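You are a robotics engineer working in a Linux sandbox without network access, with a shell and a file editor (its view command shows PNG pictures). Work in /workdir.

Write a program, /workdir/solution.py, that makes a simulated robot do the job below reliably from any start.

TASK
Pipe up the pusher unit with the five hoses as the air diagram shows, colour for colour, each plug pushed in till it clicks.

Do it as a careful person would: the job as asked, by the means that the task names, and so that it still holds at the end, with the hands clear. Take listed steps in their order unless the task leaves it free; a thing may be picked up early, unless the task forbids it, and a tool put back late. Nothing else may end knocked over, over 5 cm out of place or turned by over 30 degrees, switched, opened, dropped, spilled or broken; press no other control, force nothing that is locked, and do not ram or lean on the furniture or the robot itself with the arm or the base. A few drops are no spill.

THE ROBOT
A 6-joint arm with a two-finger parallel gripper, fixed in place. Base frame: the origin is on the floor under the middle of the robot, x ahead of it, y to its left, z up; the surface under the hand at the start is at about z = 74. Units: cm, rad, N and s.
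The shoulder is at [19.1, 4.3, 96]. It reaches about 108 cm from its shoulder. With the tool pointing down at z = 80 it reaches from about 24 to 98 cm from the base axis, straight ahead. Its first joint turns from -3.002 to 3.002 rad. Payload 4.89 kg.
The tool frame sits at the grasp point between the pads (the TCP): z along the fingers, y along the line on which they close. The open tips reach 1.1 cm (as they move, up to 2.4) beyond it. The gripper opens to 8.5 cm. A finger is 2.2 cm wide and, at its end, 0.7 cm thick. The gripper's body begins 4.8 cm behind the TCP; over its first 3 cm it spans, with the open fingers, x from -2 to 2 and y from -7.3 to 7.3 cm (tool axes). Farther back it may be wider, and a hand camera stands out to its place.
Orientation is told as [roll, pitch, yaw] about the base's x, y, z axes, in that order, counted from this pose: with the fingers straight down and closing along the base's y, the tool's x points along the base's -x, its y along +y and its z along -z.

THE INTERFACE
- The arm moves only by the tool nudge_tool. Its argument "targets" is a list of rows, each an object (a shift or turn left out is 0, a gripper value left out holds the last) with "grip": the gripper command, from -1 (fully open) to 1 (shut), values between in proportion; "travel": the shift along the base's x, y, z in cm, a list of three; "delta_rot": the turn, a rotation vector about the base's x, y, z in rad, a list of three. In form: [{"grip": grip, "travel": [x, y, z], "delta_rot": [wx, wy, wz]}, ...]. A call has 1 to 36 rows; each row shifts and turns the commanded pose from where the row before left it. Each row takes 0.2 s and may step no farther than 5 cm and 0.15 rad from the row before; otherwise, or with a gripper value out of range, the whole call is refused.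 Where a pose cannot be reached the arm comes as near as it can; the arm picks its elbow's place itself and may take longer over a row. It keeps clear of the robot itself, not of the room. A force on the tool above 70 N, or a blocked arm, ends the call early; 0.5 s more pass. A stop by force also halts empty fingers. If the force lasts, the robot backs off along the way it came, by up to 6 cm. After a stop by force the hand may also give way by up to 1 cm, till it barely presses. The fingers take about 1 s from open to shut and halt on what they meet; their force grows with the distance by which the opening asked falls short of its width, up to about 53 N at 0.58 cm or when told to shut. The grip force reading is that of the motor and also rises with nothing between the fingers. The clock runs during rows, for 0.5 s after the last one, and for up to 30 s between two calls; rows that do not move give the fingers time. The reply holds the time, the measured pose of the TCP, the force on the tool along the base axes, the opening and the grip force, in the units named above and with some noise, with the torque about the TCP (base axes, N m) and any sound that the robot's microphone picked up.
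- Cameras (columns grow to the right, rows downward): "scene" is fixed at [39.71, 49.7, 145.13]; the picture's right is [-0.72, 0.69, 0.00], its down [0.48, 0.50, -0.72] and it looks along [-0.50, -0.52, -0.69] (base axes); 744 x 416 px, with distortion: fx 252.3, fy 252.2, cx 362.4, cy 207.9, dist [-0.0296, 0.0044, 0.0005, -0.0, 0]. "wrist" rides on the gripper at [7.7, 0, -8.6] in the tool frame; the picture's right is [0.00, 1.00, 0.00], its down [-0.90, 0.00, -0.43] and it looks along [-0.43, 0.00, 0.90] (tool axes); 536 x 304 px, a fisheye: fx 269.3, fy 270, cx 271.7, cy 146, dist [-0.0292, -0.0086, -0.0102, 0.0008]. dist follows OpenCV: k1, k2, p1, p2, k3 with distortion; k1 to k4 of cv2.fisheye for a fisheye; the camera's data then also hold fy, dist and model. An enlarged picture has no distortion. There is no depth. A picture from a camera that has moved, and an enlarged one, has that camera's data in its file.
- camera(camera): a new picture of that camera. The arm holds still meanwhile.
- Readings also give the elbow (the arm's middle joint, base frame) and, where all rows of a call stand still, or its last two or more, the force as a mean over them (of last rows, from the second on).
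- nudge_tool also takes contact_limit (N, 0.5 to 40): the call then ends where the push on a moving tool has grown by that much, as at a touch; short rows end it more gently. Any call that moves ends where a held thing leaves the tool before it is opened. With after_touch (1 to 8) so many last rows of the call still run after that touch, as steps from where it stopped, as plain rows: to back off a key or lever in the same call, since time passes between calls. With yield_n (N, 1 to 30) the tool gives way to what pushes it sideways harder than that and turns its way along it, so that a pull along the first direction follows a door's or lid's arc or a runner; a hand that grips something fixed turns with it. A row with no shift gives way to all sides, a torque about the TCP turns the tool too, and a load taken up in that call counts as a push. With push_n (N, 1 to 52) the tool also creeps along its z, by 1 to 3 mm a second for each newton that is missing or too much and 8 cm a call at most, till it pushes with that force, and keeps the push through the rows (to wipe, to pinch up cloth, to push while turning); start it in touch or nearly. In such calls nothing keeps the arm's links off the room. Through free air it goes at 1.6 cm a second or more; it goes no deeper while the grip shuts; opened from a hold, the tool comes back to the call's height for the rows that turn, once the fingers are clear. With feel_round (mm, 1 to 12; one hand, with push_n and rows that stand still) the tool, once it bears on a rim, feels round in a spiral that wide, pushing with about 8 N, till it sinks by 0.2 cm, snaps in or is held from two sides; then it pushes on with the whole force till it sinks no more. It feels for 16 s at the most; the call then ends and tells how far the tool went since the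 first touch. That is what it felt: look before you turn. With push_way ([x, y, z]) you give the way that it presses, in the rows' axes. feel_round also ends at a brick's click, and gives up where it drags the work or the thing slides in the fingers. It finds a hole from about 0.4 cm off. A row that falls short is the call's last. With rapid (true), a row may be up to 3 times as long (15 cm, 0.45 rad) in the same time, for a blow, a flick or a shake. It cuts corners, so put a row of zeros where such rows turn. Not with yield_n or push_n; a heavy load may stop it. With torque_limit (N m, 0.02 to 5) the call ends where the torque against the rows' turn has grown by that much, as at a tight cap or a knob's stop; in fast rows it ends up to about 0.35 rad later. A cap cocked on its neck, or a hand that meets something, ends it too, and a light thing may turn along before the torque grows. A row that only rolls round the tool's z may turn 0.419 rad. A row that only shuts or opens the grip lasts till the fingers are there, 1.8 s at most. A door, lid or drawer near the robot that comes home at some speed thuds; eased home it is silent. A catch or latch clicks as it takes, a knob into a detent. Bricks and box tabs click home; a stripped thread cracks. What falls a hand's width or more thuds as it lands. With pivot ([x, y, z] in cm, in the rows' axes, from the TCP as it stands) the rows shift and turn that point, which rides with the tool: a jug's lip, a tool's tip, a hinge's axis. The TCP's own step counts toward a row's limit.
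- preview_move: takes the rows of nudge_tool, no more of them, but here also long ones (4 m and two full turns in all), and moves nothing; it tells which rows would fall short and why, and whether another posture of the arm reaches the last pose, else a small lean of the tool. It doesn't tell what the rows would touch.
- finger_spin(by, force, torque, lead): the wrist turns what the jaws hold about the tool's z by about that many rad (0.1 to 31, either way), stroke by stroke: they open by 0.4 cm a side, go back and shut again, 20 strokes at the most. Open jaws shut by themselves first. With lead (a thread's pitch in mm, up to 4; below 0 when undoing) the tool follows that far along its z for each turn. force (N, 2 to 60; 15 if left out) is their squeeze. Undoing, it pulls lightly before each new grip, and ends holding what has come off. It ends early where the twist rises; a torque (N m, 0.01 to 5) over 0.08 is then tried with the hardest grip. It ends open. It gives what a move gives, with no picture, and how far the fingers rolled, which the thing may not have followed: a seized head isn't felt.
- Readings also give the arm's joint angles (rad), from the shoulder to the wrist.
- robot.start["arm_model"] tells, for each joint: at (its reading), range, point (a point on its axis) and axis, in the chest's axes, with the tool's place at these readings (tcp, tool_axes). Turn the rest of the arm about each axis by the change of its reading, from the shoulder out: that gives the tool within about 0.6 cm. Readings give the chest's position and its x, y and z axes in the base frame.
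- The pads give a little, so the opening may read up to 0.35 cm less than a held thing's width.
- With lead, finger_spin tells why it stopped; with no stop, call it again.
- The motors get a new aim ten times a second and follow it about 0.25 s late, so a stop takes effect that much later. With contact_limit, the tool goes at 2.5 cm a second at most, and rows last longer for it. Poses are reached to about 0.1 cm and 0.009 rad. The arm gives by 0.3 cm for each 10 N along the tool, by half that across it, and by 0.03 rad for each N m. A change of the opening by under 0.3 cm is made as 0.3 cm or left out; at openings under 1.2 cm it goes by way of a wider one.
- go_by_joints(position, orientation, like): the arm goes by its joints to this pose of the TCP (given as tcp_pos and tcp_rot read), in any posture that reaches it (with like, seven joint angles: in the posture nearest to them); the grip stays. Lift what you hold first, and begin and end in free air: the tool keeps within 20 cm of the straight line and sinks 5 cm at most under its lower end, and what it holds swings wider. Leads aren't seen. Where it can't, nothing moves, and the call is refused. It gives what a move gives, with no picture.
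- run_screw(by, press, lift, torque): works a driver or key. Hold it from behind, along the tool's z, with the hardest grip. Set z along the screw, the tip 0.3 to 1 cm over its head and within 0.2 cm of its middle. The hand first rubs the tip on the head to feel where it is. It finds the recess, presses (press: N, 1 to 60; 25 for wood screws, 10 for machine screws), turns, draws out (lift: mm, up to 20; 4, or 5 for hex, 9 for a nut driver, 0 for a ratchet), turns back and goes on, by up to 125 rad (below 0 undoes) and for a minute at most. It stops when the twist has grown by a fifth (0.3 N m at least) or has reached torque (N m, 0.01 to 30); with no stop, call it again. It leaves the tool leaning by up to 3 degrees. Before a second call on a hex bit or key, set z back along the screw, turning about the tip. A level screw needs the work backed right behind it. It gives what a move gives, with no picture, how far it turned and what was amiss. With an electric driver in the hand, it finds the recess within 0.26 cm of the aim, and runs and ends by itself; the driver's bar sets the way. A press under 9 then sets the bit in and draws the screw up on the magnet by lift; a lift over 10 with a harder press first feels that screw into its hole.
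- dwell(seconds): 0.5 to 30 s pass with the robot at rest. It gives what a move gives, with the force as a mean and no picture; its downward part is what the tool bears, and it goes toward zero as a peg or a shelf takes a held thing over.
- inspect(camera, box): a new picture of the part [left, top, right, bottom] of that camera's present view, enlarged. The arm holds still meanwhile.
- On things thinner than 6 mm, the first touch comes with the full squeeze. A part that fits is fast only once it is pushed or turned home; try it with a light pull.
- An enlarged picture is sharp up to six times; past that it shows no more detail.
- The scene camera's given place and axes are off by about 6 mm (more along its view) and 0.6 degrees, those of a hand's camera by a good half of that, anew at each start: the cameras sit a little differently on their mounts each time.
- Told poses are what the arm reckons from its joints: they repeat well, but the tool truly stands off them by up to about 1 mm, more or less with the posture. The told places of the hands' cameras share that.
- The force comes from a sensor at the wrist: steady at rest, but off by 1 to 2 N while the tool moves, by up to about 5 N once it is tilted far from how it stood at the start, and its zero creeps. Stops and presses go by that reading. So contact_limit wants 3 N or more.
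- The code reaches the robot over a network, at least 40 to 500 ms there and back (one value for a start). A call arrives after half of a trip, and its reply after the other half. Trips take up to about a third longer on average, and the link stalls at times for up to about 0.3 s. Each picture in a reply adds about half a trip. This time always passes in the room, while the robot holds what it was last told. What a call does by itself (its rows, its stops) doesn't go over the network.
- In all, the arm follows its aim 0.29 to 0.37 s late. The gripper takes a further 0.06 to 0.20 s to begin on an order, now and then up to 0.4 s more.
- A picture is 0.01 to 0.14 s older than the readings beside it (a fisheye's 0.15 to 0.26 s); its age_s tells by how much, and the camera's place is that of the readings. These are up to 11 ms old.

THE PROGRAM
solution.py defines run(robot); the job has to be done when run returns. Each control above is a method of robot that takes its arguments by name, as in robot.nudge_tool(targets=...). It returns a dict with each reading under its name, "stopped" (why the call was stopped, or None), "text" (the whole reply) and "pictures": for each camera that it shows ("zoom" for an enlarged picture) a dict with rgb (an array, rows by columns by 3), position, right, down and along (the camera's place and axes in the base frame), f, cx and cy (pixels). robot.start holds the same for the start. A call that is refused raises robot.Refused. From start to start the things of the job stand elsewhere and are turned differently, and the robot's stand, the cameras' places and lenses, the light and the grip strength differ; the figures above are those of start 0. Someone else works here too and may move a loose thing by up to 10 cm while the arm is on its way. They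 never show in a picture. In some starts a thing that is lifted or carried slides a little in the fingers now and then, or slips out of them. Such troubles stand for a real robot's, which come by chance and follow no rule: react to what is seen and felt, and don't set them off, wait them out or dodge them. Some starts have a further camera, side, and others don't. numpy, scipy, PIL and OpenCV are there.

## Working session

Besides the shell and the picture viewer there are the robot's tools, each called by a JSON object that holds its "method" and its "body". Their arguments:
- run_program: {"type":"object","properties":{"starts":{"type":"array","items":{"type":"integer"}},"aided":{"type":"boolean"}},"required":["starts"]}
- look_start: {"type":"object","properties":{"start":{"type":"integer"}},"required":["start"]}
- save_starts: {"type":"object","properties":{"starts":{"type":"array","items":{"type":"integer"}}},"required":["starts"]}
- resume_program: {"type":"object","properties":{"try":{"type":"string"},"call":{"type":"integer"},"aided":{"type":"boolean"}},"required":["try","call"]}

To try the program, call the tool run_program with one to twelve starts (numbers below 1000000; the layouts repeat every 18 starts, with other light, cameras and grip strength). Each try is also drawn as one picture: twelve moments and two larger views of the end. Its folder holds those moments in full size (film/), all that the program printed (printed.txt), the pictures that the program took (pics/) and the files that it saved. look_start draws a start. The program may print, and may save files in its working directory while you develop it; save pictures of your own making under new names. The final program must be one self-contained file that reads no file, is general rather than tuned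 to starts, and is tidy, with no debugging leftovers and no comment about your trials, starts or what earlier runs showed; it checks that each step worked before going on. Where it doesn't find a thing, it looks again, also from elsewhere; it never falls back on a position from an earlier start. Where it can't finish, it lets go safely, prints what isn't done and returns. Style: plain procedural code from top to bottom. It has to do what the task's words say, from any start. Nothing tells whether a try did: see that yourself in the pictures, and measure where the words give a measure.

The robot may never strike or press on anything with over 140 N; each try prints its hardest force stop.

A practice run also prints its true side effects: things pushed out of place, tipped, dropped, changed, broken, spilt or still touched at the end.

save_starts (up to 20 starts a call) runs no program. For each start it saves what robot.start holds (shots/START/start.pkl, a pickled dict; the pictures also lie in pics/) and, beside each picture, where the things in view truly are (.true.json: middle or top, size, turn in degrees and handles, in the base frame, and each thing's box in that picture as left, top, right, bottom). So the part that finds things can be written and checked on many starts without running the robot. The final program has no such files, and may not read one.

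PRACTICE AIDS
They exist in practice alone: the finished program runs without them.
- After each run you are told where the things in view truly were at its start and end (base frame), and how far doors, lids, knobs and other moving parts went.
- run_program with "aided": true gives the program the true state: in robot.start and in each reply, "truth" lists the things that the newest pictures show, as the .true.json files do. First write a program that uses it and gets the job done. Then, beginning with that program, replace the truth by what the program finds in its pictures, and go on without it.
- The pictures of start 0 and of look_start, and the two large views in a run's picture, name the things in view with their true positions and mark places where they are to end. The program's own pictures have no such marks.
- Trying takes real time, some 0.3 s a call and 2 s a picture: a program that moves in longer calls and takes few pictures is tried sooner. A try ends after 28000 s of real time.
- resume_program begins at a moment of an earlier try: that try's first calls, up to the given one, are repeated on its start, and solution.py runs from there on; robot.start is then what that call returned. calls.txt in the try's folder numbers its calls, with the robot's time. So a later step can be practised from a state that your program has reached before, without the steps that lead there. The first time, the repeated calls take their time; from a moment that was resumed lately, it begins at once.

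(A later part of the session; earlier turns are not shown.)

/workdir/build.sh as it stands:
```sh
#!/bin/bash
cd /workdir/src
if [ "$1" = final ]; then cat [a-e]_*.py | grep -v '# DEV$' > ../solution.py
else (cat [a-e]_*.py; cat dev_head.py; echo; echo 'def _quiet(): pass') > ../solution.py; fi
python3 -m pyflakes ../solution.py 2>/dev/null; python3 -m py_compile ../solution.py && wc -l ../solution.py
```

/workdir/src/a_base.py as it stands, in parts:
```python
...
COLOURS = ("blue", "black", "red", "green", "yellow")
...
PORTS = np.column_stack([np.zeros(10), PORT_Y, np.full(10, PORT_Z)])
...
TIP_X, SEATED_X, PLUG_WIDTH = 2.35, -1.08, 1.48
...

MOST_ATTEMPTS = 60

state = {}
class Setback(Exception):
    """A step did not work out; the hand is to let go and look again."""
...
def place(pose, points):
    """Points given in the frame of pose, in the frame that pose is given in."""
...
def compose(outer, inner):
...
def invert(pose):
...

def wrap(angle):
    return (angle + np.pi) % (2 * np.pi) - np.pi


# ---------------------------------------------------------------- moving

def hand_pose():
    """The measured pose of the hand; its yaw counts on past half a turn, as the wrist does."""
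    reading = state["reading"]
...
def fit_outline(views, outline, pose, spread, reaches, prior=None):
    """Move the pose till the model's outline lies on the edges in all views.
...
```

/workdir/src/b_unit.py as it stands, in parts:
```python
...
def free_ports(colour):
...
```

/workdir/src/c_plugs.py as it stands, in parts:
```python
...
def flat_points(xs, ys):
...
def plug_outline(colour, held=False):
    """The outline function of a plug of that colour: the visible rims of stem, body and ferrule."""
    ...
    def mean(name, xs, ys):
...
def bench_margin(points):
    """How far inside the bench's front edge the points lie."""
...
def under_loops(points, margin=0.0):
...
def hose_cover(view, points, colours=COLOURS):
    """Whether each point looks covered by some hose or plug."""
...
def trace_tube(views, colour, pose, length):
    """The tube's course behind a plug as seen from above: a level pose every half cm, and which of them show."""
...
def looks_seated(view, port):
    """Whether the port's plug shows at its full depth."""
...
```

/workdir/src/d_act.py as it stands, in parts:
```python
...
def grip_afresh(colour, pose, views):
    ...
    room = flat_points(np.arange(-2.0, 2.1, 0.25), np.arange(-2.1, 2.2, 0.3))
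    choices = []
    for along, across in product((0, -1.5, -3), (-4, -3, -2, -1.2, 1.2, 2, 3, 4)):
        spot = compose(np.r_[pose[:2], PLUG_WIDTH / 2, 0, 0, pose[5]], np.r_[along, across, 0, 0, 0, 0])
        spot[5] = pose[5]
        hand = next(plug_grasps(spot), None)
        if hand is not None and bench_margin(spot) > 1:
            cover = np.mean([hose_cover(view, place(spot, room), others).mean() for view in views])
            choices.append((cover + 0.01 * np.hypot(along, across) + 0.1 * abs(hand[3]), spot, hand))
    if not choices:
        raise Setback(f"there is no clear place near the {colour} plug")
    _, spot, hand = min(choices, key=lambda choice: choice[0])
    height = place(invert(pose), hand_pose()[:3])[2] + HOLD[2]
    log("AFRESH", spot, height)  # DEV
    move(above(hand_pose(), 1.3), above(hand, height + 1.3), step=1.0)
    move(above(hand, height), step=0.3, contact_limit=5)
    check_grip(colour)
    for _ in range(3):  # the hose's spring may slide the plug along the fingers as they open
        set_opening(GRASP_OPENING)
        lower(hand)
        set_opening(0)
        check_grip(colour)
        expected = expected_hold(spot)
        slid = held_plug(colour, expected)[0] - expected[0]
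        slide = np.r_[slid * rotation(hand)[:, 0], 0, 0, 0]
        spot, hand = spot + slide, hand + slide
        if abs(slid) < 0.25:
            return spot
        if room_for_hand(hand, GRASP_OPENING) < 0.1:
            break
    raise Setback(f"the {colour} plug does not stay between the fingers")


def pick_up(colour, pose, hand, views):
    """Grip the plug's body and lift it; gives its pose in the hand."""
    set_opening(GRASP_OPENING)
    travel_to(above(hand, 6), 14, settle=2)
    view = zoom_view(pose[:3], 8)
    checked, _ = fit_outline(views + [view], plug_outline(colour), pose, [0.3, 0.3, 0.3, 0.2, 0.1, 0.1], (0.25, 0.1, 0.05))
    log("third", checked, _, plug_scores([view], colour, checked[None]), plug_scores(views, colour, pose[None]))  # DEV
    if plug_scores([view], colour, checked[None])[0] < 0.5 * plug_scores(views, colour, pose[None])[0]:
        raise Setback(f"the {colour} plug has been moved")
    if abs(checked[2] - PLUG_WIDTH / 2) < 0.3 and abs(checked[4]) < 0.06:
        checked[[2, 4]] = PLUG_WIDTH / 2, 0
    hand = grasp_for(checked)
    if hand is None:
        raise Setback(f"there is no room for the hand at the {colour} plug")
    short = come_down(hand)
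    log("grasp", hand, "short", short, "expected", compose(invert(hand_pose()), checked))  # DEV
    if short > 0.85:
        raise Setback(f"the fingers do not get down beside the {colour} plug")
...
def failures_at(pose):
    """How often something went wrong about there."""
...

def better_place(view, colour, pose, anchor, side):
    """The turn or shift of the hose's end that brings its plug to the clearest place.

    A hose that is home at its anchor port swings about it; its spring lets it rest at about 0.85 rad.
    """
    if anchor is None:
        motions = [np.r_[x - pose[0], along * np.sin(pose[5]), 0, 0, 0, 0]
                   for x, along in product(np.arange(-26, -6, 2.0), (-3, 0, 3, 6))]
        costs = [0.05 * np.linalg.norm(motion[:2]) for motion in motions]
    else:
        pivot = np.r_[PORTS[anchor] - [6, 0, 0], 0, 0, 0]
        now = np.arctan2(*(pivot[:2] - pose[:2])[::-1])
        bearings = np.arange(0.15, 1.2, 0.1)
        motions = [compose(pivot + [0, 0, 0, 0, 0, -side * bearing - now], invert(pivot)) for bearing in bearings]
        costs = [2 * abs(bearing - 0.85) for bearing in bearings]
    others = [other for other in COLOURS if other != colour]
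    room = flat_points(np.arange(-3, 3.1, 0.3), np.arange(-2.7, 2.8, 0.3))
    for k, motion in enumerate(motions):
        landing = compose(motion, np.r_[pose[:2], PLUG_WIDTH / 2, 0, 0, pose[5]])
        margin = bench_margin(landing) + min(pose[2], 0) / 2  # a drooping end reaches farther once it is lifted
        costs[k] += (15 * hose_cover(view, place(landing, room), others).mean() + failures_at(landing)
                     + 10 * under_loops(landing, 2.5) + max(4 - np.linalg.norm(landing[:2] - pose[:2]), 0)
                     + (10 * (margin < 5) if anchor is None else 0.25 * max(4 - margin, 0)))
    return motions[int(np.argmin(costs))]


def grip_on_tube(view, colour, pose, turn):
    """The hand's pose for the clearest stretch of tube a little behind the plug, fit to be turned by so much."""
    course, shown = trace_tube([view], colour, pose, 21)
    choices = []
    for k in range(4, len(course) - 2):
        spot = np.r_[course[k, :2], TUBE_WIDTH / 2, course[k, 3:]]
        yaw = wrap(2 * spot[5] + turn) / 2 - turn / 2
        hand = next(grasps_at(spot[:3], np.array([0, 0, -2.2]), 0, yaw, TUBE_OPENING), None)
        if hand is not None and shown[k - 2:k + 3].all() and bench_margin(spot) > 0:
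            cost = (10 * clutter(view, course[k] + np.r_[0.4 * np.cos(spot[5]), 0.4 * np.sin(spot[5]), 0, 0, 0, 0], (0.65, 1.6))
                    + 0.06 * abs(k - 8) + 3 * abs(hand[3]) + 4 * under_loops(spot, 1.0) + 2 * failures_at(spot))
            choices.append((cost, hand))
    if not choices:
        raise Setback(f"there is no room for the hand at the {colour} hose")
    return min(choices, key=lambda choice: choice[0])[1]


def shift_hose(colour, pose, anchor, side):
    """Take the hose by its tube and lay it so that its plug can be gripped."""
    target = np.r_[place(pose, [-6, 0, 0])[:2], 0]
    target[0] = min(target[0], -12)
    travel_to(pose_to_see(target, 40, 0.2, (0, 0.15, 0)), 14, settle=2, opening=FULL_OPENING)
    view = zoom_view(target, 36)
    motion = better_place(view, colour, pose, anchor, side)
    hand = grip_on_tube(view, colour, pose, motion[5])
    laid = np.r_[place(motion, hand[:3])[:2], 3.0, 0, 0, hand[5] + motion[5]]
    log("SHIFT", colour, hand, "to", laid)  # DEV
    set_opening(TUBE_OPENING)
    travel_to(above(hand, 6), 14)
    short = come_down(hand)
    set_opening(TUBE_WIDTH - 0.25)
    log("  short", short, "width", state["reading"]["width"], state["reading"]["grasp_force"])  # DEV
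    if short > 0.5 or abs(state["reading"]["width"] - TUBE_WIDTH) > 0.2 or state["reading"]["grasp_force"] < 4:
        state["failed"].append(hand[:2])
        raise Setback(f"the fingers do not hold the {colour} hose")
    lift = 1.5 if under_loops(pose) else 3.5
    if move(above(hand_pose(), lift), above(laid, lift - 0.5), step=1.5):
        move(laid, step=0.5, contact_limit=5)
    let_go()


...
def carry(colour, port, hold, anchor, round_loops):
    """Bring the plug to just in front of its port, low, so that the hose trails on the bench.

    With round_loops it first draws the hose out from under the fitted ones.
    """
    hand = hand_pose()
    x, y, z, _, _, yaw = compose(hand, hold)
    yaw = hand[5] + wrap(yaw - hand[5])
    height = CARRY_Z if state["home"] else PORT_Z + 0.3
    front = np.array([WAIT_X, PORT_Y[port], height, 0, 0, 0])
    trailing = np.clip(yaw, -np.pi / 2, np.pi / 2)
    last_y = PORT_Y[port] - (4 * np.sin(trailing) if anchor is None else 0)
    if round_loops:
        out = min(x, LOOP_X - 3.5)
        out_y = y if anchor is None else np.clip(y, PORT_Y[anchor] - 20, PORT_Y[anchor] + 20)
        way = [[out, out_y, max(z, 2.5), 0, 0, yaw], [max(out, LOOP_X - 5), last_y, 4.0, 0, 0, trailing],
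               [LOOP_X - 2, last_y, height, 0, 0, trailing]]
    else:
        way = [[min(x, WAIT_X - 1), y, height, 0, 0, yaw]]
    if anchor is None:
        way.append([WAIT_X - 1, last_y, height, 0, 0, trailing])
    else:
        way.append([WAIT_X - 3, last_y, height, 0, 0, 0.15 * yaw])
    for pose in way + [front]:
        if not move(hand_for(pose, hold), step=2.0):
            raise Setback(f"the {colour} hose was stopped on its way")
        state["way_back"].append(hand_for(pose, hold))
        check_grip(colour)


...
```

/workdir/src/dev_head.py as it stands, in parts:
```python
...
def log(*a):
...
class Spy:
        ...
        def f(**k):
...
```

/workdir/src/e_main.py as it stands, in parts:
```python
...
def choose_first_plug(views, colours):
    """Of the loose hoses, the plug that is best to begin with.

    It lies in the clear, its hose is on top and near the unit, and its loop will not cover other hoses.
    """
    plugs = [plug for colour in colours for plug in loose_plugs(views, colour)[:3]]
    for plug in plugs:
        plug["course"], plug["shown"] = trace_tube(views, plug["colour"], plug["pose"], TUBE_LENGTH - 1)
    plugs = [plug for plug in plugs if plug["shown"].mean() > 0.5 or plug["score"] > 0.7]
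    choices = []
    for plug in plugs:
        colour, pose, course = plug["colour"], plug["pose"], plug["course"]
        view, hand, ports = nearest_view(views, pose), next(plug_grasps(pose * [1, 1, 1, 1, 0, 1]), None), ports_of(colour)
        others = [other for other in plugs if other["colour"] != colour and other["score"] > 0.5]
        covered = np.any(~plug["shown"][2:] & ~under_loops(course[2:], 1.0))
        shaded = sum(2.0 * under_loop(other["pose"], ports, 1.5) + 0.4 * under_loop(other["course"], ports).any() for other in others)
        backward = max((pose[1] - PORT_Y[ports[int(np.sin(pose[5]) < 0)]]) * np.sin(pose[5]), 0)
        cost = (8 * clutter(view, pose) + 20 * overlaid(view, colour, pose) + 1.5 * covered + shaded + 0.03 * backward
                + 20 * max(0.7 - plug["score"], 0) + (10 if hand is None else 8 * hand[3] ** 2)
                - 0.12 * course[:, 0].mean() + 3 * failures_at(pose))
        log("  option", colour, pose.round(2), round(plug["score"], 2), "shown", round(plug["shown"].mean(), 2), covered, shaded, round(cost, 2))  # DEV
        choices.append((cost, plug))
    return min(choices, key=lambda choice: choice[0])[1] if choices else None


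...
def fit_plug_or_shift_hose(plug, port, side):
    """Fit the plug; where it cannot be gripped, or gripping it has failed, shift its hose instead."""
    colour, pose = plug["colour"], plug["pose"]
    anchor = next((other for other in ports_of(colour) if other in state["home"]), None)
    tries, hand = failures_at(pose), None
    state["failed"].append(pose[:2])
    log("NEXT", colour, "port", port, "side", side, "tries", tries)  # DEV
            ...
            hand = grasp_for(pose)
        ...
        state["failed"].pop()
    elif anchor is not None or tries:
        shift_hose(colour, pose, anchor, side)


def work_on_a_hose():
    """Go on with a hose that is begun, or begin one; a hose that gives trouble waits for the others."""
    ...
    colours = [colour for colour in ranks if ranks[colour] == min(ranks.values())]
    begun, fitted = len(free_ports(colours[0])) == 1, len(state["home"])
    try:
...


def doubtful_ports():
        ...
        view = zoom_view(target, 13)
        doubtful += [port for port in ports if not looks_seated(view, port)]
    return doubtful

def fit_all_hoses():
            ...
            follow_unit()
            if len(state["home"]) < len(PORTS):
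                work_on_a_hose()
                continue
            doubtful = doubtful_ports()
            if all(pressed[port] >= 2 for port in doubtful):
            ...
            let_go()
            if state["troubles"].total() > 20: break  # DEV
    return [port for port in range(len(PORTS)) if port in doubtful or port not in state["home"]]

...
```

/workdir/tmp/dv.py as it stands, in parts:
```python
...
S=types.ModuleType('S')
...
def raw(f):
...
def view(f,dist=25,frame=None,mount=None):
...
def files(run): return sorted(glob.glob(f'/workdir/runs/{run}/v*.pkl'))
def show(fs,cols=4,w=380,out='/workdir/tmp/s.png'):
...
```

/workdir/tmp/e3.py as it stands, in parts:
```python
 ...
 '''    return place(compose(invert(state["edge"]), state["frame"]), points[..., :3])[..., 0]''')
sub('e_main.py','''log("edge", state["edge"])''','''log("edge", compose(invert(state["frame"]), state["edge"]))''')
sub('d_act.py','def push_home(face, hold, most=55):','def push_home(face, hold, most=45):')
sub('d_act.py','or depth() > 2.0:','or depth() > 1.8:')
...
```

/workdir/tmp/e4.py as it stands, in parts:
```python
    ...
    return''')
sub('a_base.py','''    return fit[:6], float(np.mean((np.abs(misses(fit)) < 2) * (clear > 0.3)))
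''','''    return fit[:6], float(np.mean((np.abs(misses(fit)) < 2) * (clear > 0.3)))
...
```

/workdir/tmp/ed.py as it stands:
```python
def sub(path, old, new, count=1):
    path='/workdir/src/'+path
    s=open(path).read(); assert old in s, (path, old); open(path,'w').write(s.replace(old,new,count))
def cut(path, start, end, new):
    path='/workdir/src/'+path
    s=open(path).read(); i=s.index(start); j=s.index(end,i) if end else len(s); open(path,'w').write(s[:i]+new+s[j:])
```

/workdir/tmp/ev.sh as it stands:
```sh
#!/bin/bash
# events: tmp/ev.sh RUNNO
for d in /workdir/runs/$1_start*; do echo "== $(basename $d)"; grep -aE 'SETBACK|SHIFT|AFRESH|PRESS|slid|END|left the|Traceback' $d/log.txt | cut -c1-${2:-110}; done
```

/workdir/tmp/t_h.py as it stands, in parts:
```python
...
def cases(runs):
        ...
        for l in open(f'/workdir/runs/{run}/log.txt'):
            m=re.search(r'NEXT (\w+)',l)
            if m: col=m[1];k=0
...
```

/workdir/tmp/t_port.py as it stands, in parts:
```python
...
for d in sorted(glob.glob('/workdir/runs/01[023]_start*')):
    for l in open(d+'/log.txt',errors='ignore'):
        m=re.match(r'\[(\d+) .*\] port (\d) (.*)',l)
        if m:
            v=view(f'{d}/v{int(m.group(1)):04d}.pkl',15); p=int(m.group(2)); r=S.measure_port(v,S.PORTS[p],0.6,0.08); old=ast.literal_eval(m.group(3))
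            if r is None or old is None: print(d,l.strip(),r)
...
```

View /workdir/tmp/s.png

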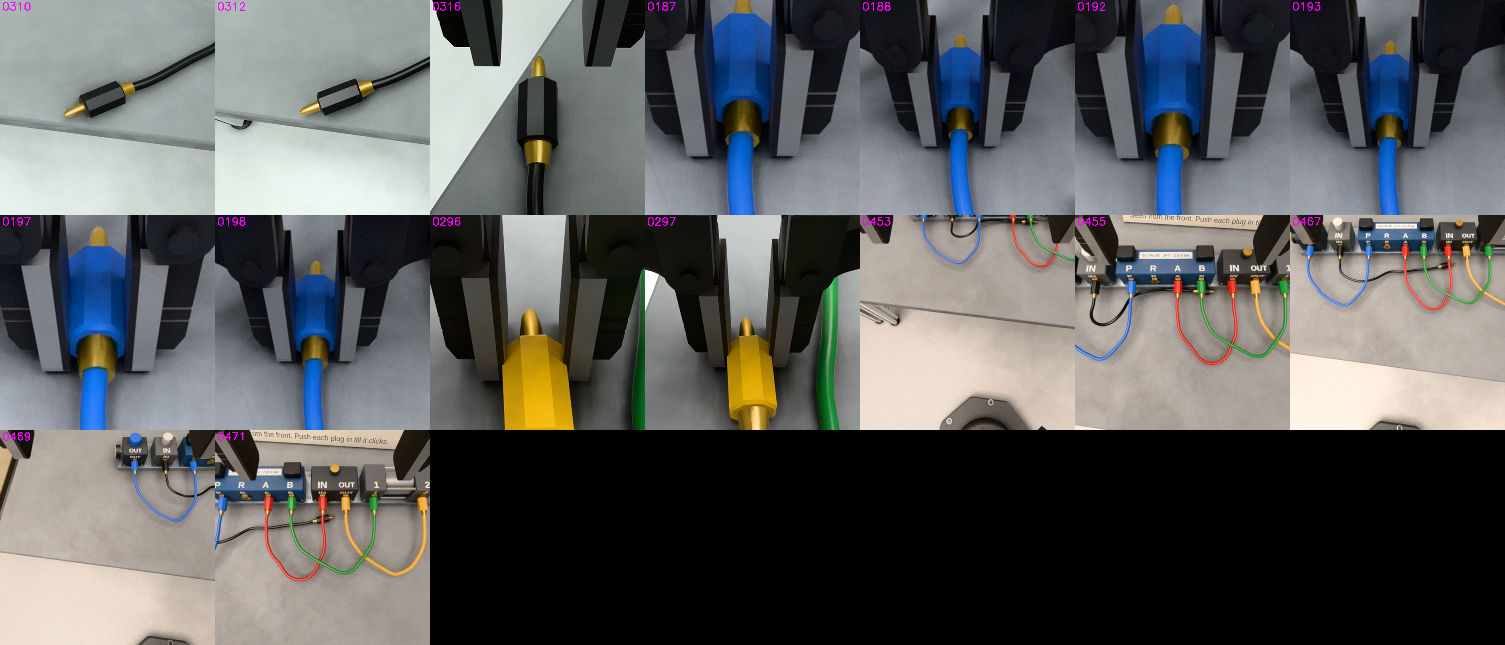

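```bash
cd /workdir && grep -aE 'NEXT' runs/016_start117/log.txt | cut -c1-50 | tr '\n' ';'; grep -aE 'option black' runs/016_start117/log.txt | cut -c1-110 | tail -9; cat > tmp/t_3.py <<'EOF'
from dv import *
import re,ast
out=[]
for d in sorted(glob.glob('/workdir/runs/016_start*')):
    for l in open(d+'/log.txt',errors='ignore'):
        m=re.search(r'NEXT (\w+)',l)
        if m: c=m.group(1)
        m=re.match(r'\[(\d+) .*\] third (\[.*?\]) \S+ \[(.*?)\] \[(.*?)\]',l)
        if m:
            v=view(f'{d}/v{int(m.group(1)):04d}.pkl',18); p=np.array(ast.literal_eval(m.group(2)))
            sh=[S.fit_outline([v],S.plug_outline(c),S.compose(p,np.array(o,float)),[0.1,0.1,0.1,0.1,0.03,0.03],(0.08,))[1] for o in ([0]*6,[1,0,0,0,0,0],[0,0.8,0,0,0,0],[0,0,0,0,0,0.4],[3,3,0,0,0,0])]
            out.append([S.COLOURS.index(c),float(m.group(3))/float(m.group(4))]+sh)
out=np.array(out)
for k,c in enumerate(S.COLOURS):
    o=out[out[:,0]==k]; print(c,len(o),'ratio min',o[:,1].min().round(2),'share min',np.sort(o[:,2])[:3],'moved max',o[:,3:].max(0))
EOF
cd tmp; python3 t_3.py; python3 - <<'EOF'
from dv import *
fs=[f for f in files('016_start117') if 'box' in raw(f)['args'] and raw(f)['hand'][2]>30 and int(f[-8:-4]) in list(range(27,33))+list(range(395,452))]
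show(fs,5,300)
EOF
```

```text
[32 47s] NEXT yellow port 9 side -1 tries 0;[72 105s] NEXT yellow port 7 side 1 tries 0;[121 167s] NEXT red port 4 side 1 tries 0;[164 227s] NEXT red port 6 side -1 tries 0;[217 295s] NEXT green port 5 side 1 tries 0;[261 352s] NEXT green port 8 side -1 tries 0;[306 411s] NEXT blue port 0 side 1 tries 0;[352 470s] NEXT blue port 2 side -1 tries 0;[402 537s] NEXT black port 1 side 1 tries 0;[453 607s] NEXT black port 3 side -1 tries 0;[469 635s] NEXT black port 3 side -1 tries 0;[484 665s] NEXT black port 3 side -1 tries 0;[32 47s]   option black [-12.71, 4.28, 0.74, 0.0, -0.26, -1.48] 0.92 shown 0.98 False 3.6 5.61
[121 167s]   option black [-12.67, 4.23, 0.74, 0.0, 0.32, -1.32] 0.92 shown 0.98 False 3.6 5.6
[121 167s]   option black [-16.7, 37.55, 0.74, 0.0, -0.36, 1.73] 0.87 shown 0.98 False 3.6 5.89
[217 295s]   option black [-16.74, 37.58, 0.74, 0.0, 0.33, 1.59] 0.93 shown 0.98 False 0.8 3.09
[217 295s]   option black [-12.7, 4.35, 0.74, 0.0, -0.31, -1.51] 0.58 shown 0.98 False 0.8 18.42
[306 411s]   option black [-16.76, 37.56, 0.74, 0.0, -0.35, 1.73] 0.91 shown 0.98 False 0.8 3.09
[306 411s]   option black [-12.74, 4.41, 0.74, 0.0, -0.33, -1.51] 0.59 shown 0.98 False 0.8 17.44
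[402 537s]   option black [-16.98, 36.97, 0.74, 0.0, 0.35, 1.7] 0.92 shown 0.96 False 0 2.1
[402 537s]   option black [-12.83, 4.0, 0.74, 0.0, -0.29, -1.61] 0.58 shown 0.96 False 0 19.28
blue 27 ratio min 0.84 share min [0.762 0.848 0.895] moved max [0.188 0.126 0.133 0.04 ]
black 26 ratio min 0.46 share min [0.558 0.712 0.714] moved max [0.206 0.089 0.136 0.039]
red 26 ratio min 0.97 share min [0.752 0.808 0.837] moved max [0.186 0.076 0.13  0.031]
green 24 ratio min 0.91 share min [0.875 0.876 0.893] moved max [0.198 0.038 0.102 0.01 ]
yellow 28 ratio min 1.0 share min [0.738 0.79  0.835] moved max [0.253 0.089 0.106 0.045]
```

View /workdir/tmp/s.png

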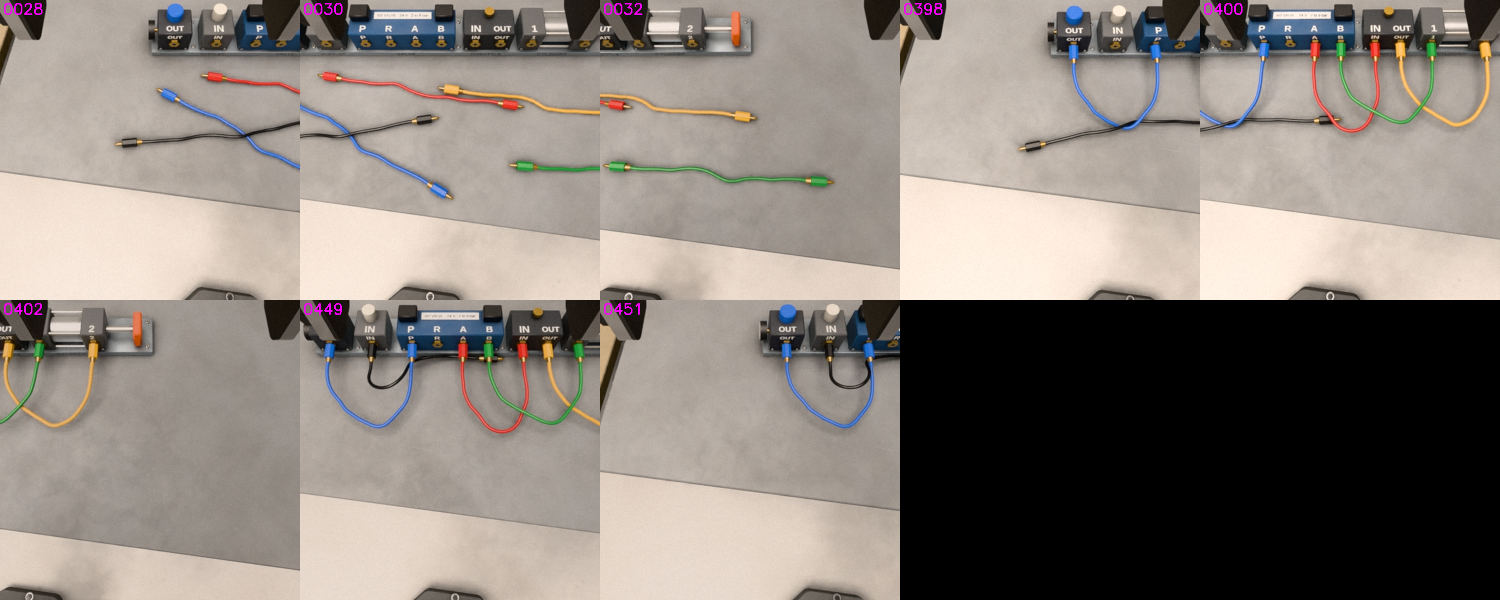

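```bash
cd /workdir/tmp && cat > e5.py <<'EOF'
from ed import *
cut('d_act.py','def better_place(','def grip_on_tube(','''def slides(pose, course):
    """Ways to lay a loose hose elsewhere, with their costs; all of it has to stay well on the bench."""
    askew = wrap(2 * np.arctan2(*(pose[:2] - course[-1, :2])[::-1]) - np.pi) / 2
    for x, along, turn in product(np.arange(-26, -6, 1.5), (-3, 0, 3, 6), (0, -askew, 0.2 - askew, -0.2 - askew)):
        spot = np.r_[x, pose[1] + along * np.sin(pose[5]), 0, 0, 0, turn]
        motion = compose(spot, np.r_[-pose[:2], 0, 0, 0, 0])
        laid = place(motion, np.vstack([pose, course])[:, :3])
        yield motion, (0.05 * np.linalg.norm(spot[:2] - pose[:2]) + abs(turn)
                       + 20 * max(4.5 - bench_margin(laid).min(), 0) + max(laid[:, 0].max() + 3, 0))


def swings(pose, anchor, side):
    """Ways to swing a hose about its port, with their costs; its spring lets it rest at about 0.85 rad."""
    pivot = np.r_[PORTS[anchor] - [6, 0, 0], 0, 0, 0]
    now = np.arctan2(*(pivot[:2] - pose[:2])[::-1])
    for bearing in np.arange(0.15, 1.2, 0.1):
        motion = compose(pivot + [0, 0, 0, 0, 0, -side * bearing - now], invert(pivot))
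        margin = bench_margin(place(motion, pose[:3])) + min(pose[2], 0) / 2  # a drooping end reaches farther once lifted
        yield motion, 2 * abs(bearing - 0.85) + 0.25 * max(4 - margin, 0)


def clearest_motion(view, colour, pose, motions):
    """Of the motions, the one that brings the plug to the clearest place."""
    others = [other for other in COLOURS if other != colour]
    room = flat_points(np.arange(-3, 3.1, 0.3), np.arange(-2.7, 2.8, 0.3))
    choices = []
    for motion, cost in motions:
        landing = compose(motion, np.r_[pose[:2], PLUG_WIDTH / 2, 0, 0, pose[5]])
        cost += (15 * hose_cover(view, place(landing, room), others).mean() + failures_at(landing)
                 + 10 * under_loops(landing, 2.5) + max(4 - np.linalg.norm(landing[:2] - pose[:2]), 0))
        choices.append((cost, motion))
    return cheapest(choices)


''')
sub('d_act.py','def shift_hose(colour, pose, anchor, side):','def shift_hose(colour, pose, motions):')
sub('d_act.py','motion = better_place(view, colour, pose, anchor, side)','motion = clearest_motion(view, colour, pose, motions)')
sub('d_act.py','    return min(choices, key=lambda choice: choice[0])[1]','    return cheapest(choices)')
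sub('d_act.py','''0.1 * abs(hand[3]), spot, hand))''','''0.1 * abs(hand[3]), (spot, hand)))''')
sub('d_act.py','    _, spot, hand = min(choices, key=lambda choice: choice[0])','    spot, hand = cheapest(choices)')
sub('e_main.py','    return min(choices, key=lambda choice: choice[0])[1] if choices else None','    return cheapest(choices) if choices else None')
sub('a_base.py','''def wrap(angle):
    return (angle + np.pi) % (2 * np.pi) - np.pi
''','''def wrap(angle):
    return (angle + np.pi) % (2 * np.pi) - np.pi


def cheapest(choices):
    """Of several (cost, thing) pairs, the thing with the lowest cost."""
    return min(choices, key=lambda choice: choice[0])[1]
''')
sub('e_main.py','''    elif anchor is not None or tries:
        shift_hose(colour, pose, anchor, side)
''','''    elif anchor is not None:
        shift_hose(colour, pose, swings(pose, anchor, side))
    elif tries:
        shift_hose(colour, pose, slides(pose, plug["course"]))
''')
cut('d_act.py','    log("third"','    if abs(checked[2] - PLUG_WIDTH / 2)','''    _, share = fit_outline([view], plug_outline(colour), checked, [0.1, 0.1, 0.1, 0.1, 0.03, 0.03], (0.08,))
    log("third", checked, share)  # DEV
    if share < 0.4:
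        raise Setback(f"the {colour} plug has been moved")
''')
sub('d_act.py','        if abs(slid) < 0.25:','        if -0.25 < slid < 0.6:')
sub('d_act.py','''    trailing = np.clip(yaw, -np.pi / 2, np.pi / 2)
''','''    widest = 0.7 if round_loops and anchor is None else np.pi / 2
    trailing = np.clip(yaw, -widest, widest)
''')
sub('d_act.py','With round_loops it first draws the hose out from under the fitted ones.','With round_loops it first draws and swings the hose out from under the fitted ones.')
cut('e_main.py','def work_on_a_hose():','    begun, fitted','''def next_colours():
    """The hoses to go on with: a begun one first, but one that gives trouble waits for the others."""
    ranks = {colour: (state["troubles"][colour] // 4, len(free_ports(colour))) for colour in COLOURS
             if free_ports(colour) and state["troubles"][colour] < MOST_TROUBLES}
    return [colour for colour in ranks if ranks[colour] == min(ranks.values())]


def work_on_a_hose(colours):
    """Try to get one more plug of these hoses home, and count it against them if that does not work."""
''')
sub('e_main.py','''            if len(state["home"]) < len(PORTS):
                work_on_a_hose()
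                continue
''','''            if next_colours():
                work_on_a_hose(next_colours())
                continue
''')
sub('e_main.py','''            if state["troubles"].total() > 20: break  # DEV
''','')
sub('e_main.py','if not looks_seated(view, port)]','if port in state["home"] and not looks_seated(view, port)]')
sub('a_base.py','MOST_ATTEMPTS = 60','MOST_ATTEMPTS, MOST_TROUBLES = 70, 16')
EOF
python3 e5.py && cd .. && ./build.sh && cd tmp && python3 - <<'EOF'
from dv import *
v=view('/workdir/runs/016_start116/v0487.pkl',40)
S.state.update(edge=S.compose(S.state['frame'],np.array([-24.8,0,0,0,0,0])),failed=[],wiring=('blue','black','blue','black','red','green','red','yellow','green','yellow'))
S.state['home']={p:c for p,c in enumerate(S.state['wiring']) if c!='red'}
vs=[view(f'/workdir/runs/016_start116/v0{n}.pkl',54) for n in (481,483,485)]
for pose in ([-1.1,-12.52,0.74,0,0.13,-1.13],[-11.67,19.5,0.74,0,0.31,1.85]):
    pose=np.array(pose); course,_=S.trace_tube(vs,'red',pose,28)
    m=S.clearest_motion(v,'red',pose,S.slides(pose,course)); print(m,S.place(m,np.vstack([pose,course[[14,28,42,-1]]])[:,:3])[:,:2].round(1).tolist())
EOF
```

```text
1392 ../solution.py
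[-13.474  -1.001   0.      0.      0.     -0.324] [[-18.5, -12.5], [-19.2, -3.2], [-19.4, 3.7], [-18.2, 10.5], [-18.5, 17.5]]
[-6.83  0.    0.    0.    0.    0.  ] [[-18.5, 19.5], [-15.7, 10.8], [-14.1, 4.1], [-11.9, -2.5], [-9.0, -8.8]]
```

{"method": "run_program", "body": {"starts": [116,117,8,9], "aided": true}}

```text
start 116: the program ran to its end; ended at 917 s after 648 calls; force stops 0; side effects: none; picture: runs/017_start116/film.png
truly, at the start (base frame, cm): blue hose middle [70.1, -12.9, 74.5]; blue hose plug middle [84.3, -4.2, 74.7], turned -57.0 degrees; blue hose plug middle [55.2, -20.6, 74.8], turned -72.0 degrees; black hose middle [61.4, -15.2, 74.4]; black hose plug middle [70.6, -1.2, 74.7], turned -33.0 degrees; black hose plug middle [52.3, -29.2, 74.7], turned -33.0 degrees; red hose middle [52.6, -29.3, 75.3]; red hose plug middle [56.7, -13.4, 74.9], turned -33.0 degrees; red hose plug middle [45.1, -44.2, 74.7], turned -35.0 degrees; green hose middle [29.4, -40.6, 74.4]; green hose plug middle [42.1, -29.6, 74.7], turned -49.0 degrees; green hose plug middle [16.7, -51.6, 74.7], turned -49.0 degrees; yellow hose middle [31.3, -46.9, 74.4]; yellow hose plug middle [45.1, -37.3, 74.7], turned -55.0 degrees; yellow hose plug middle [17.7, -56.6, 74.7], turned -55.0 degrees; pusher unit middle [57.5, -43.4, 78.8], turned -135.0 degrees
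truly, at the end (base frame, cm): blue hose middle [63.5, -18.5, 77.4]; blue hose plug middle [75.0, -19.0, 78.5], turned -131.0 degrees; blue hose plug middle [64.8, -29.2, 78.5], turned 52.0 degrees; black hose middle [59.1, -22.4, 77.7]; black hose plug middle [69.7, -24.3, 78.5], turned -134.0 degrees; black hose plug middle [61.6, -32.4, 78.5], turned 48.0 degrees; red hose middle [48.2, -33.2, 77.9]; red hose plug middle [58.4, -35.6, 78.5], turned 45.0 degrees; red hose plug middle [50.9, -43.0, 78.5], turned 46.0 degrees; green hose middle [43.5, -38.8, 77.7]; green hose plug middle [55.2, -38.8, 78.5], turned -133.0 degrees; green hose plug middle [44.0, -50.1, 78.5], turned 49.0 degrees; yellow hose middle [36.3, -45.9, 77.3]; yellow hose plug middle [47.8, -46.3, 78.5], turned -131.0 degrees; yellow hose plug middle [37.3, -56.9, 78.5], turned 48.0 degrees; pusher unit middle [57.5, -43.4, 78.8], turned -135.0 degrees
All five hoses are plugged in.

start 117: the program ran to its end; ended at 726 s after 526 calls; force stops 0; side effects: none; picture: runs/017_start117/film.png
truly, at the start (base frame, cm): blue hose middle [50.9, -31.7, 74.4]; blue hose plug middle [66.4, -25.3, 74.7], turned -67.0 degrees; blue hose plug middle [35.4, -38.2, 74.7], turned -67.0 degrees; black hose middle [54.7, -28.7, 74.7]; black hose plug middle [63.7, -14.5, 74.7], turned 148.0 degrees; black hose plug middle [46.6, -43.3, 74.7], turned -29.0 degrees; red hose middle [51.7, -45.5, 74.4]; red hose plug middle [64.0, -34.1, 74.7], turned -47.0 degrees; red hose plug middle [39.4, -56.9, 74.7], turned -47.0 degrees; green hose middle [19.0, -63.7, 74.4]; green hose plug middle [30.3, -51.4, 74.7], turned -42.0 degrees; green hose plug middle [7.8, -76.2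, 74.7], turned -42.0 degrees; yellow hose middle [36.2, -61.6, 74.4]; yellow hose plug middle [48.4, -50.1, 74.7], turned -47.0 degrees; yellow hose plug middle [24.0, -73.1, 74.7], turned -47.0 degrees
truly, at the end (base frame, cm): blue hose middle [59.8, -31.3, 77.7]; blue hose plug middle [71.3, -30.5, 78.5], turned -125.0 degrees; blue hose plug middle [62.4, -42.0, 78.5], turned 54.0 degrees; black hose middle [56.1, -35.9, 77.6]; black hose plug middle [66.7, -36.4, 78.5], turned 48.0 degrees; black hose plug middle [59.6, -45.5, 78.5], turned 53.0 degrees; red hose middle [46.4, -48.1, 77.9]; red hose plug middle [56.9, -49.1, 78.5], turned -129.0 degrees; red hose plug middle [50.4, -57.4, 78.5], turned 54.0 degrees; green hose middle [42.5, -54.1, 77.6]; green hose plug middle [54.1, -52.7, 78.5], turned -125.0 degrees; green hose plug middle [44.4, -65.3, 78.5], turned 54.0 degrees; yellow hose middle [36.3, -62.0, 77.3]; yellow hose plug middle [47.7, -60.9, 78.5], turned -124.0 degrees; yellow hose plug middle [38.5, -72.8, 78.5], turned 55.0 degrees; pusher unit middle [57.0, -57.0, 78.8], turned -128.0 degrees
All five hoses are plugged in.

start 8: the program ran to its end; ended at 793 s after 564 calls; force stops 0; side effects: none; picture: runs/017_start8/film.png
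truly, at the start (base frame, cm): blue hose middle [70.1, -12.9, 74.5]; blue hose plug middle [84.3, -4.2, 74.7], turned -57.0 degrees; blue hose plug middle [55.2, -20.6, 74.8], turned -72.0 degrees; black hose middle [61.4, -15.2, 74.4]; black hose plug middle [70.6, -1.2, 74.7], turned -33.0 degrees; black hose plug middle [52.3, -29.2, 74.7], turned -33.0 degrees; red hose middle [52.6, -29.3, 75.3]; red hose plug middle [56.7, -13.4, 74.9], turned -33.0 degrees; red hose plug middle [45.1, -44.2, 74.7], turned -35.0 degrees; green hose middle [29.4, -40.6, 74.4]; green hose plug middle [42.1, -29.6, 74.7], turned -49.0 degrees; green hose plug middle [16.7, -51.6, 74.7], turned -49.0 degrees; yellow hose middle [31.3, -46.9, 74.4]; yellow hose plug middle [45.1, -37.3, 74.7], turned -55.0 degrees; yellow hose plug middle [17.7, -56.6, 74.7], turned -55.0 degrees
truly, at the end (base frame, cm): blue hose middle [63.6, -18.3, 77.4]; blue hose plug middle [74.9, -18.9, 78.5], turned -132.0 degrees; blue hose plug middle [64.8, -29.2, 78.5], turned 52.0 degrees; black hose middle [59.0, -22.5, 77.6]; black hose plug middle [69.7, -24.3, 78.5], turned -133.0 degrees; black hose plug middle [61.5, -32.4, 78.5], turned 50.0 degrees; red hose middle [48.7, -32.9, 79.0]; red hose plug middle [58.5, -35.6, 78.5], turned -136.0 degrees; red hose plug middle [51.0, -43.1, 78.5], turned -134.0 degrees; green hose middle [43.7, -38.8, 77.7]; green hose plug middle [55.3, -38.8, 78.5], turned -134.0 degrees; green hose plug middle [44.0, -50.1, 78.5], turned 46.0 degrees; yellow hose middle [36.3, -45.9, 77.4]; yellow hose plug middle [47.8, -46.3, 78.5], turned -131.0 degrees; yellow hose plug middle [37.3, -56.9, 78.5], turned 47.0 degrees; pusher unit middle [57.5, -43.4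, 78.8], turned -135.0 degrees
All five hoses are plugged in.

start 9: the program ran to its end; ended at 825 s after 581 calls; force stops 0; side effects: none; picture: runs/017_start9/film.png
truly, at the start (base frame, cm): blue hose middle [50.9, -31.7, 74.4]; blue hose plug middle [66.4, -25.3, 74.7], turned -67.0 degrees; blue hose plug middle [35.4, -38.2, 74.7], turned -67.0 degrees; black hose middle [54.7, -28.7, 74.7]; black hose plug middle [63.7, -14.5, 74.7], turned 148.0 degrees; black hose plug middle [46.6, -43.3, 74.7], turned -29.0 degrees; red hose middle [51.7, -45.5, 74.4]; red hose plug middle [64.0, -34.1, 74.7], turned -47.0 degrees; red hose plug middle [39.4, -56.9, 74.7], turned -47.0 degrees; green hose middle [19.0, -63.7, 74.4]; green hose plug middle [30.3, -51.4, 74.7], turned -42.0 degrees; green hose plug middle [7.8, -76.2, 74.7], turned -42.0 degrees; yellow hose middle [36.2, -61.6, 74.4]; yellow hose plug middle [48.4, -50.1, 74.7], turned -47.0 degrees; yellow hose plug middle [24.0, -73.1, 74.7], turned -47.0 degrees
truly, at the end (base frame, cm): blue hose middle [59.8, -31.3, 77.8]; blue hose plug middle [71.2, -30.4, 78.5], turned -126.0 degrees; blue hose plug middle [62.4, -42.0, 78.5], turned 53.0 degrees; black hose middle [56.1, -35.7, 77.7]; black hose plug middle [66.7, -36.4, 78.5], turned 50.0 degrees; black hose plug middle [59.6, -45.5, 78.5], turned 52.0 degrees; red hose middle [46.4, -48.2, 77.4]; red hose plug middle [56.9, -49.1, 78.5], turned -126.0 degrees; red hose plug middle [50.4, -57.4, 78.5], turned 56.0 degrees; green hose middle [42.5, -54.1, 77.9]; green hose plug middle [54.1, -52.7, 78.5], turned -125.0 degrees; green hose plug middle [44.4, -65.3, 78.5], turned 53.0 degrees; yellow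 hose middle [36.2, -62.0, 77.5]; yellow hose plug middle [47.7, -60.9, 78.5], turned -124.0 degrees; yellow hose plug middle [38.5, -72.8, 78.5], turned 54.0 degrees; pusher unit middle [57.0, -57.0, 78.8], turned -128.0 degrees
All five hoses are plugged in.
```

```bash
cd /workdir; tmp/ev.sh 017 120 | grep -v 'slid?'; python3 - <<'EOF'
import sys,re; sys.path.insert(0,'/workdir/tmp')
from dv import *
fs=[]
for run in ('017_start116','017_start8','017_start9'):
    log=open(f'/workdir/runs/{run}/log.txt',errors='ignore').read().splitlines()
    col='black' if run.endswith('9') else 'red'
    for l in log:
        if 'NEXT '+col in l or 'SHIFT '+col in l:
            n=int(l[1:].split()[0]); first='port 1 ' in l or ('tries' in l and any('option' in x and x.startswith(f'[{n} ') for x in log))
            fs.append(f'/workdir/runs/{run}/v{n-2 if first else n:04d}.pkl')
show(fs,7,215)
EOF
```

```text
== 017_start116
[177 247s] SETBACK the fingers do not get down beside the yellow plug
[189 267s] SHIFT yellow [-16.743, -21.078, 2.55, 0.0, 0.0, 1.494] to [-19.541, -17.899, 3.0, 0.0, 0.0, 1.233]
[215 311s] AFRESH [-19.962, -29.653, 0.74, 0.0, 0.0, -1.781] 0.502
[312 436s] SHIFT black [-24.525, 13.121, 2.55, 0.0, 0.0, -0.088] to [-13.75, 27.699, 3.0, 0.0, 0.0, -1.101]
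[427 595s] SHIFT green [-24.459, -0.189, 2.55, 0.0, 0.0, 0.027] to [-15.381, -14.309, 3.0, 0.0, 0.0, 0.966]
[512 725s] SHIFT red [-5.971, 5.154, 2.55, 0.0, 0.0, -1.252] to [-17.431, 5.729, 3.0, 0.0, 0.0, -1.648]
[579 822s] SHIFT red [-10.736, 8.646, 2.55, 0.0, 0.0, 1.44] to [-13.373, 7.347, 3.0, 0.0, 0.0, 1.654]
[648 917s] END 10 setbacks 8
== 017_start117
[86 127s] AFRESH [-5.934, -1.443, 0.74, 0.0, 0.0, 1.074] 0.401
[415 575s] SHIFT red [-6.816, 7.667, 2.55, 0.0, 0.0, 1.121] to [-20.756, 7.667, 3.0, 0.0, 0.0, 1.121]
[526 726s] END 10 setbacks 2
== 017_start8
[182 261s] SETBACK the fingers do not get down beside the yellow plug
[194 281s] SHIFT yellow [-16.799, -21.651, 2.55, 0.0, 0.0, 1.416] to [-19.756, -18.42, 3.0, 0.0, 0.0, 1.154]
[220 326s] AFRESH [-19.618, -29.549, 0.74, 0.0, 0.0, -1.748] 0.438
[493 695s] SHIFT red [-14.925, 9.615, 2.55, 0.0, 0.0, -1.708] to [-11.175, -1.833, 3.0, 0.0, 0.0, -0.344]
[564 793s] END 10 setbacks 3
== 017_start9
[93 140s] AFRESH [-5.959, -1.339, 0.74, 0.0, 0.0, 1.076] 0.489
[192 277s] AFRESH [-16.945, -17.056, 0.74, 0.0, 0.0, -1.717] 0.613
[378 534s] SETBACK the fingers do not get down beside the black plug
[390 553s] SHIFT black [-16.268, 16.153, 2.55, 0.0, 0.0, 0.673] to [-17.416, 18.785, 3.0, 0.0, 0.0, 0.432]
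[406 580s] SHIFT black [-21.561, 8.533, 2.55, 0.0, 0.0, 1.428] to [-18.438, 5.64, 3.0, 0.0, 0.0, 1.634]
[431 625s] SETBACK the fingers do not get down beside the black plug
[581 825s] END 10 setbacks 4
```

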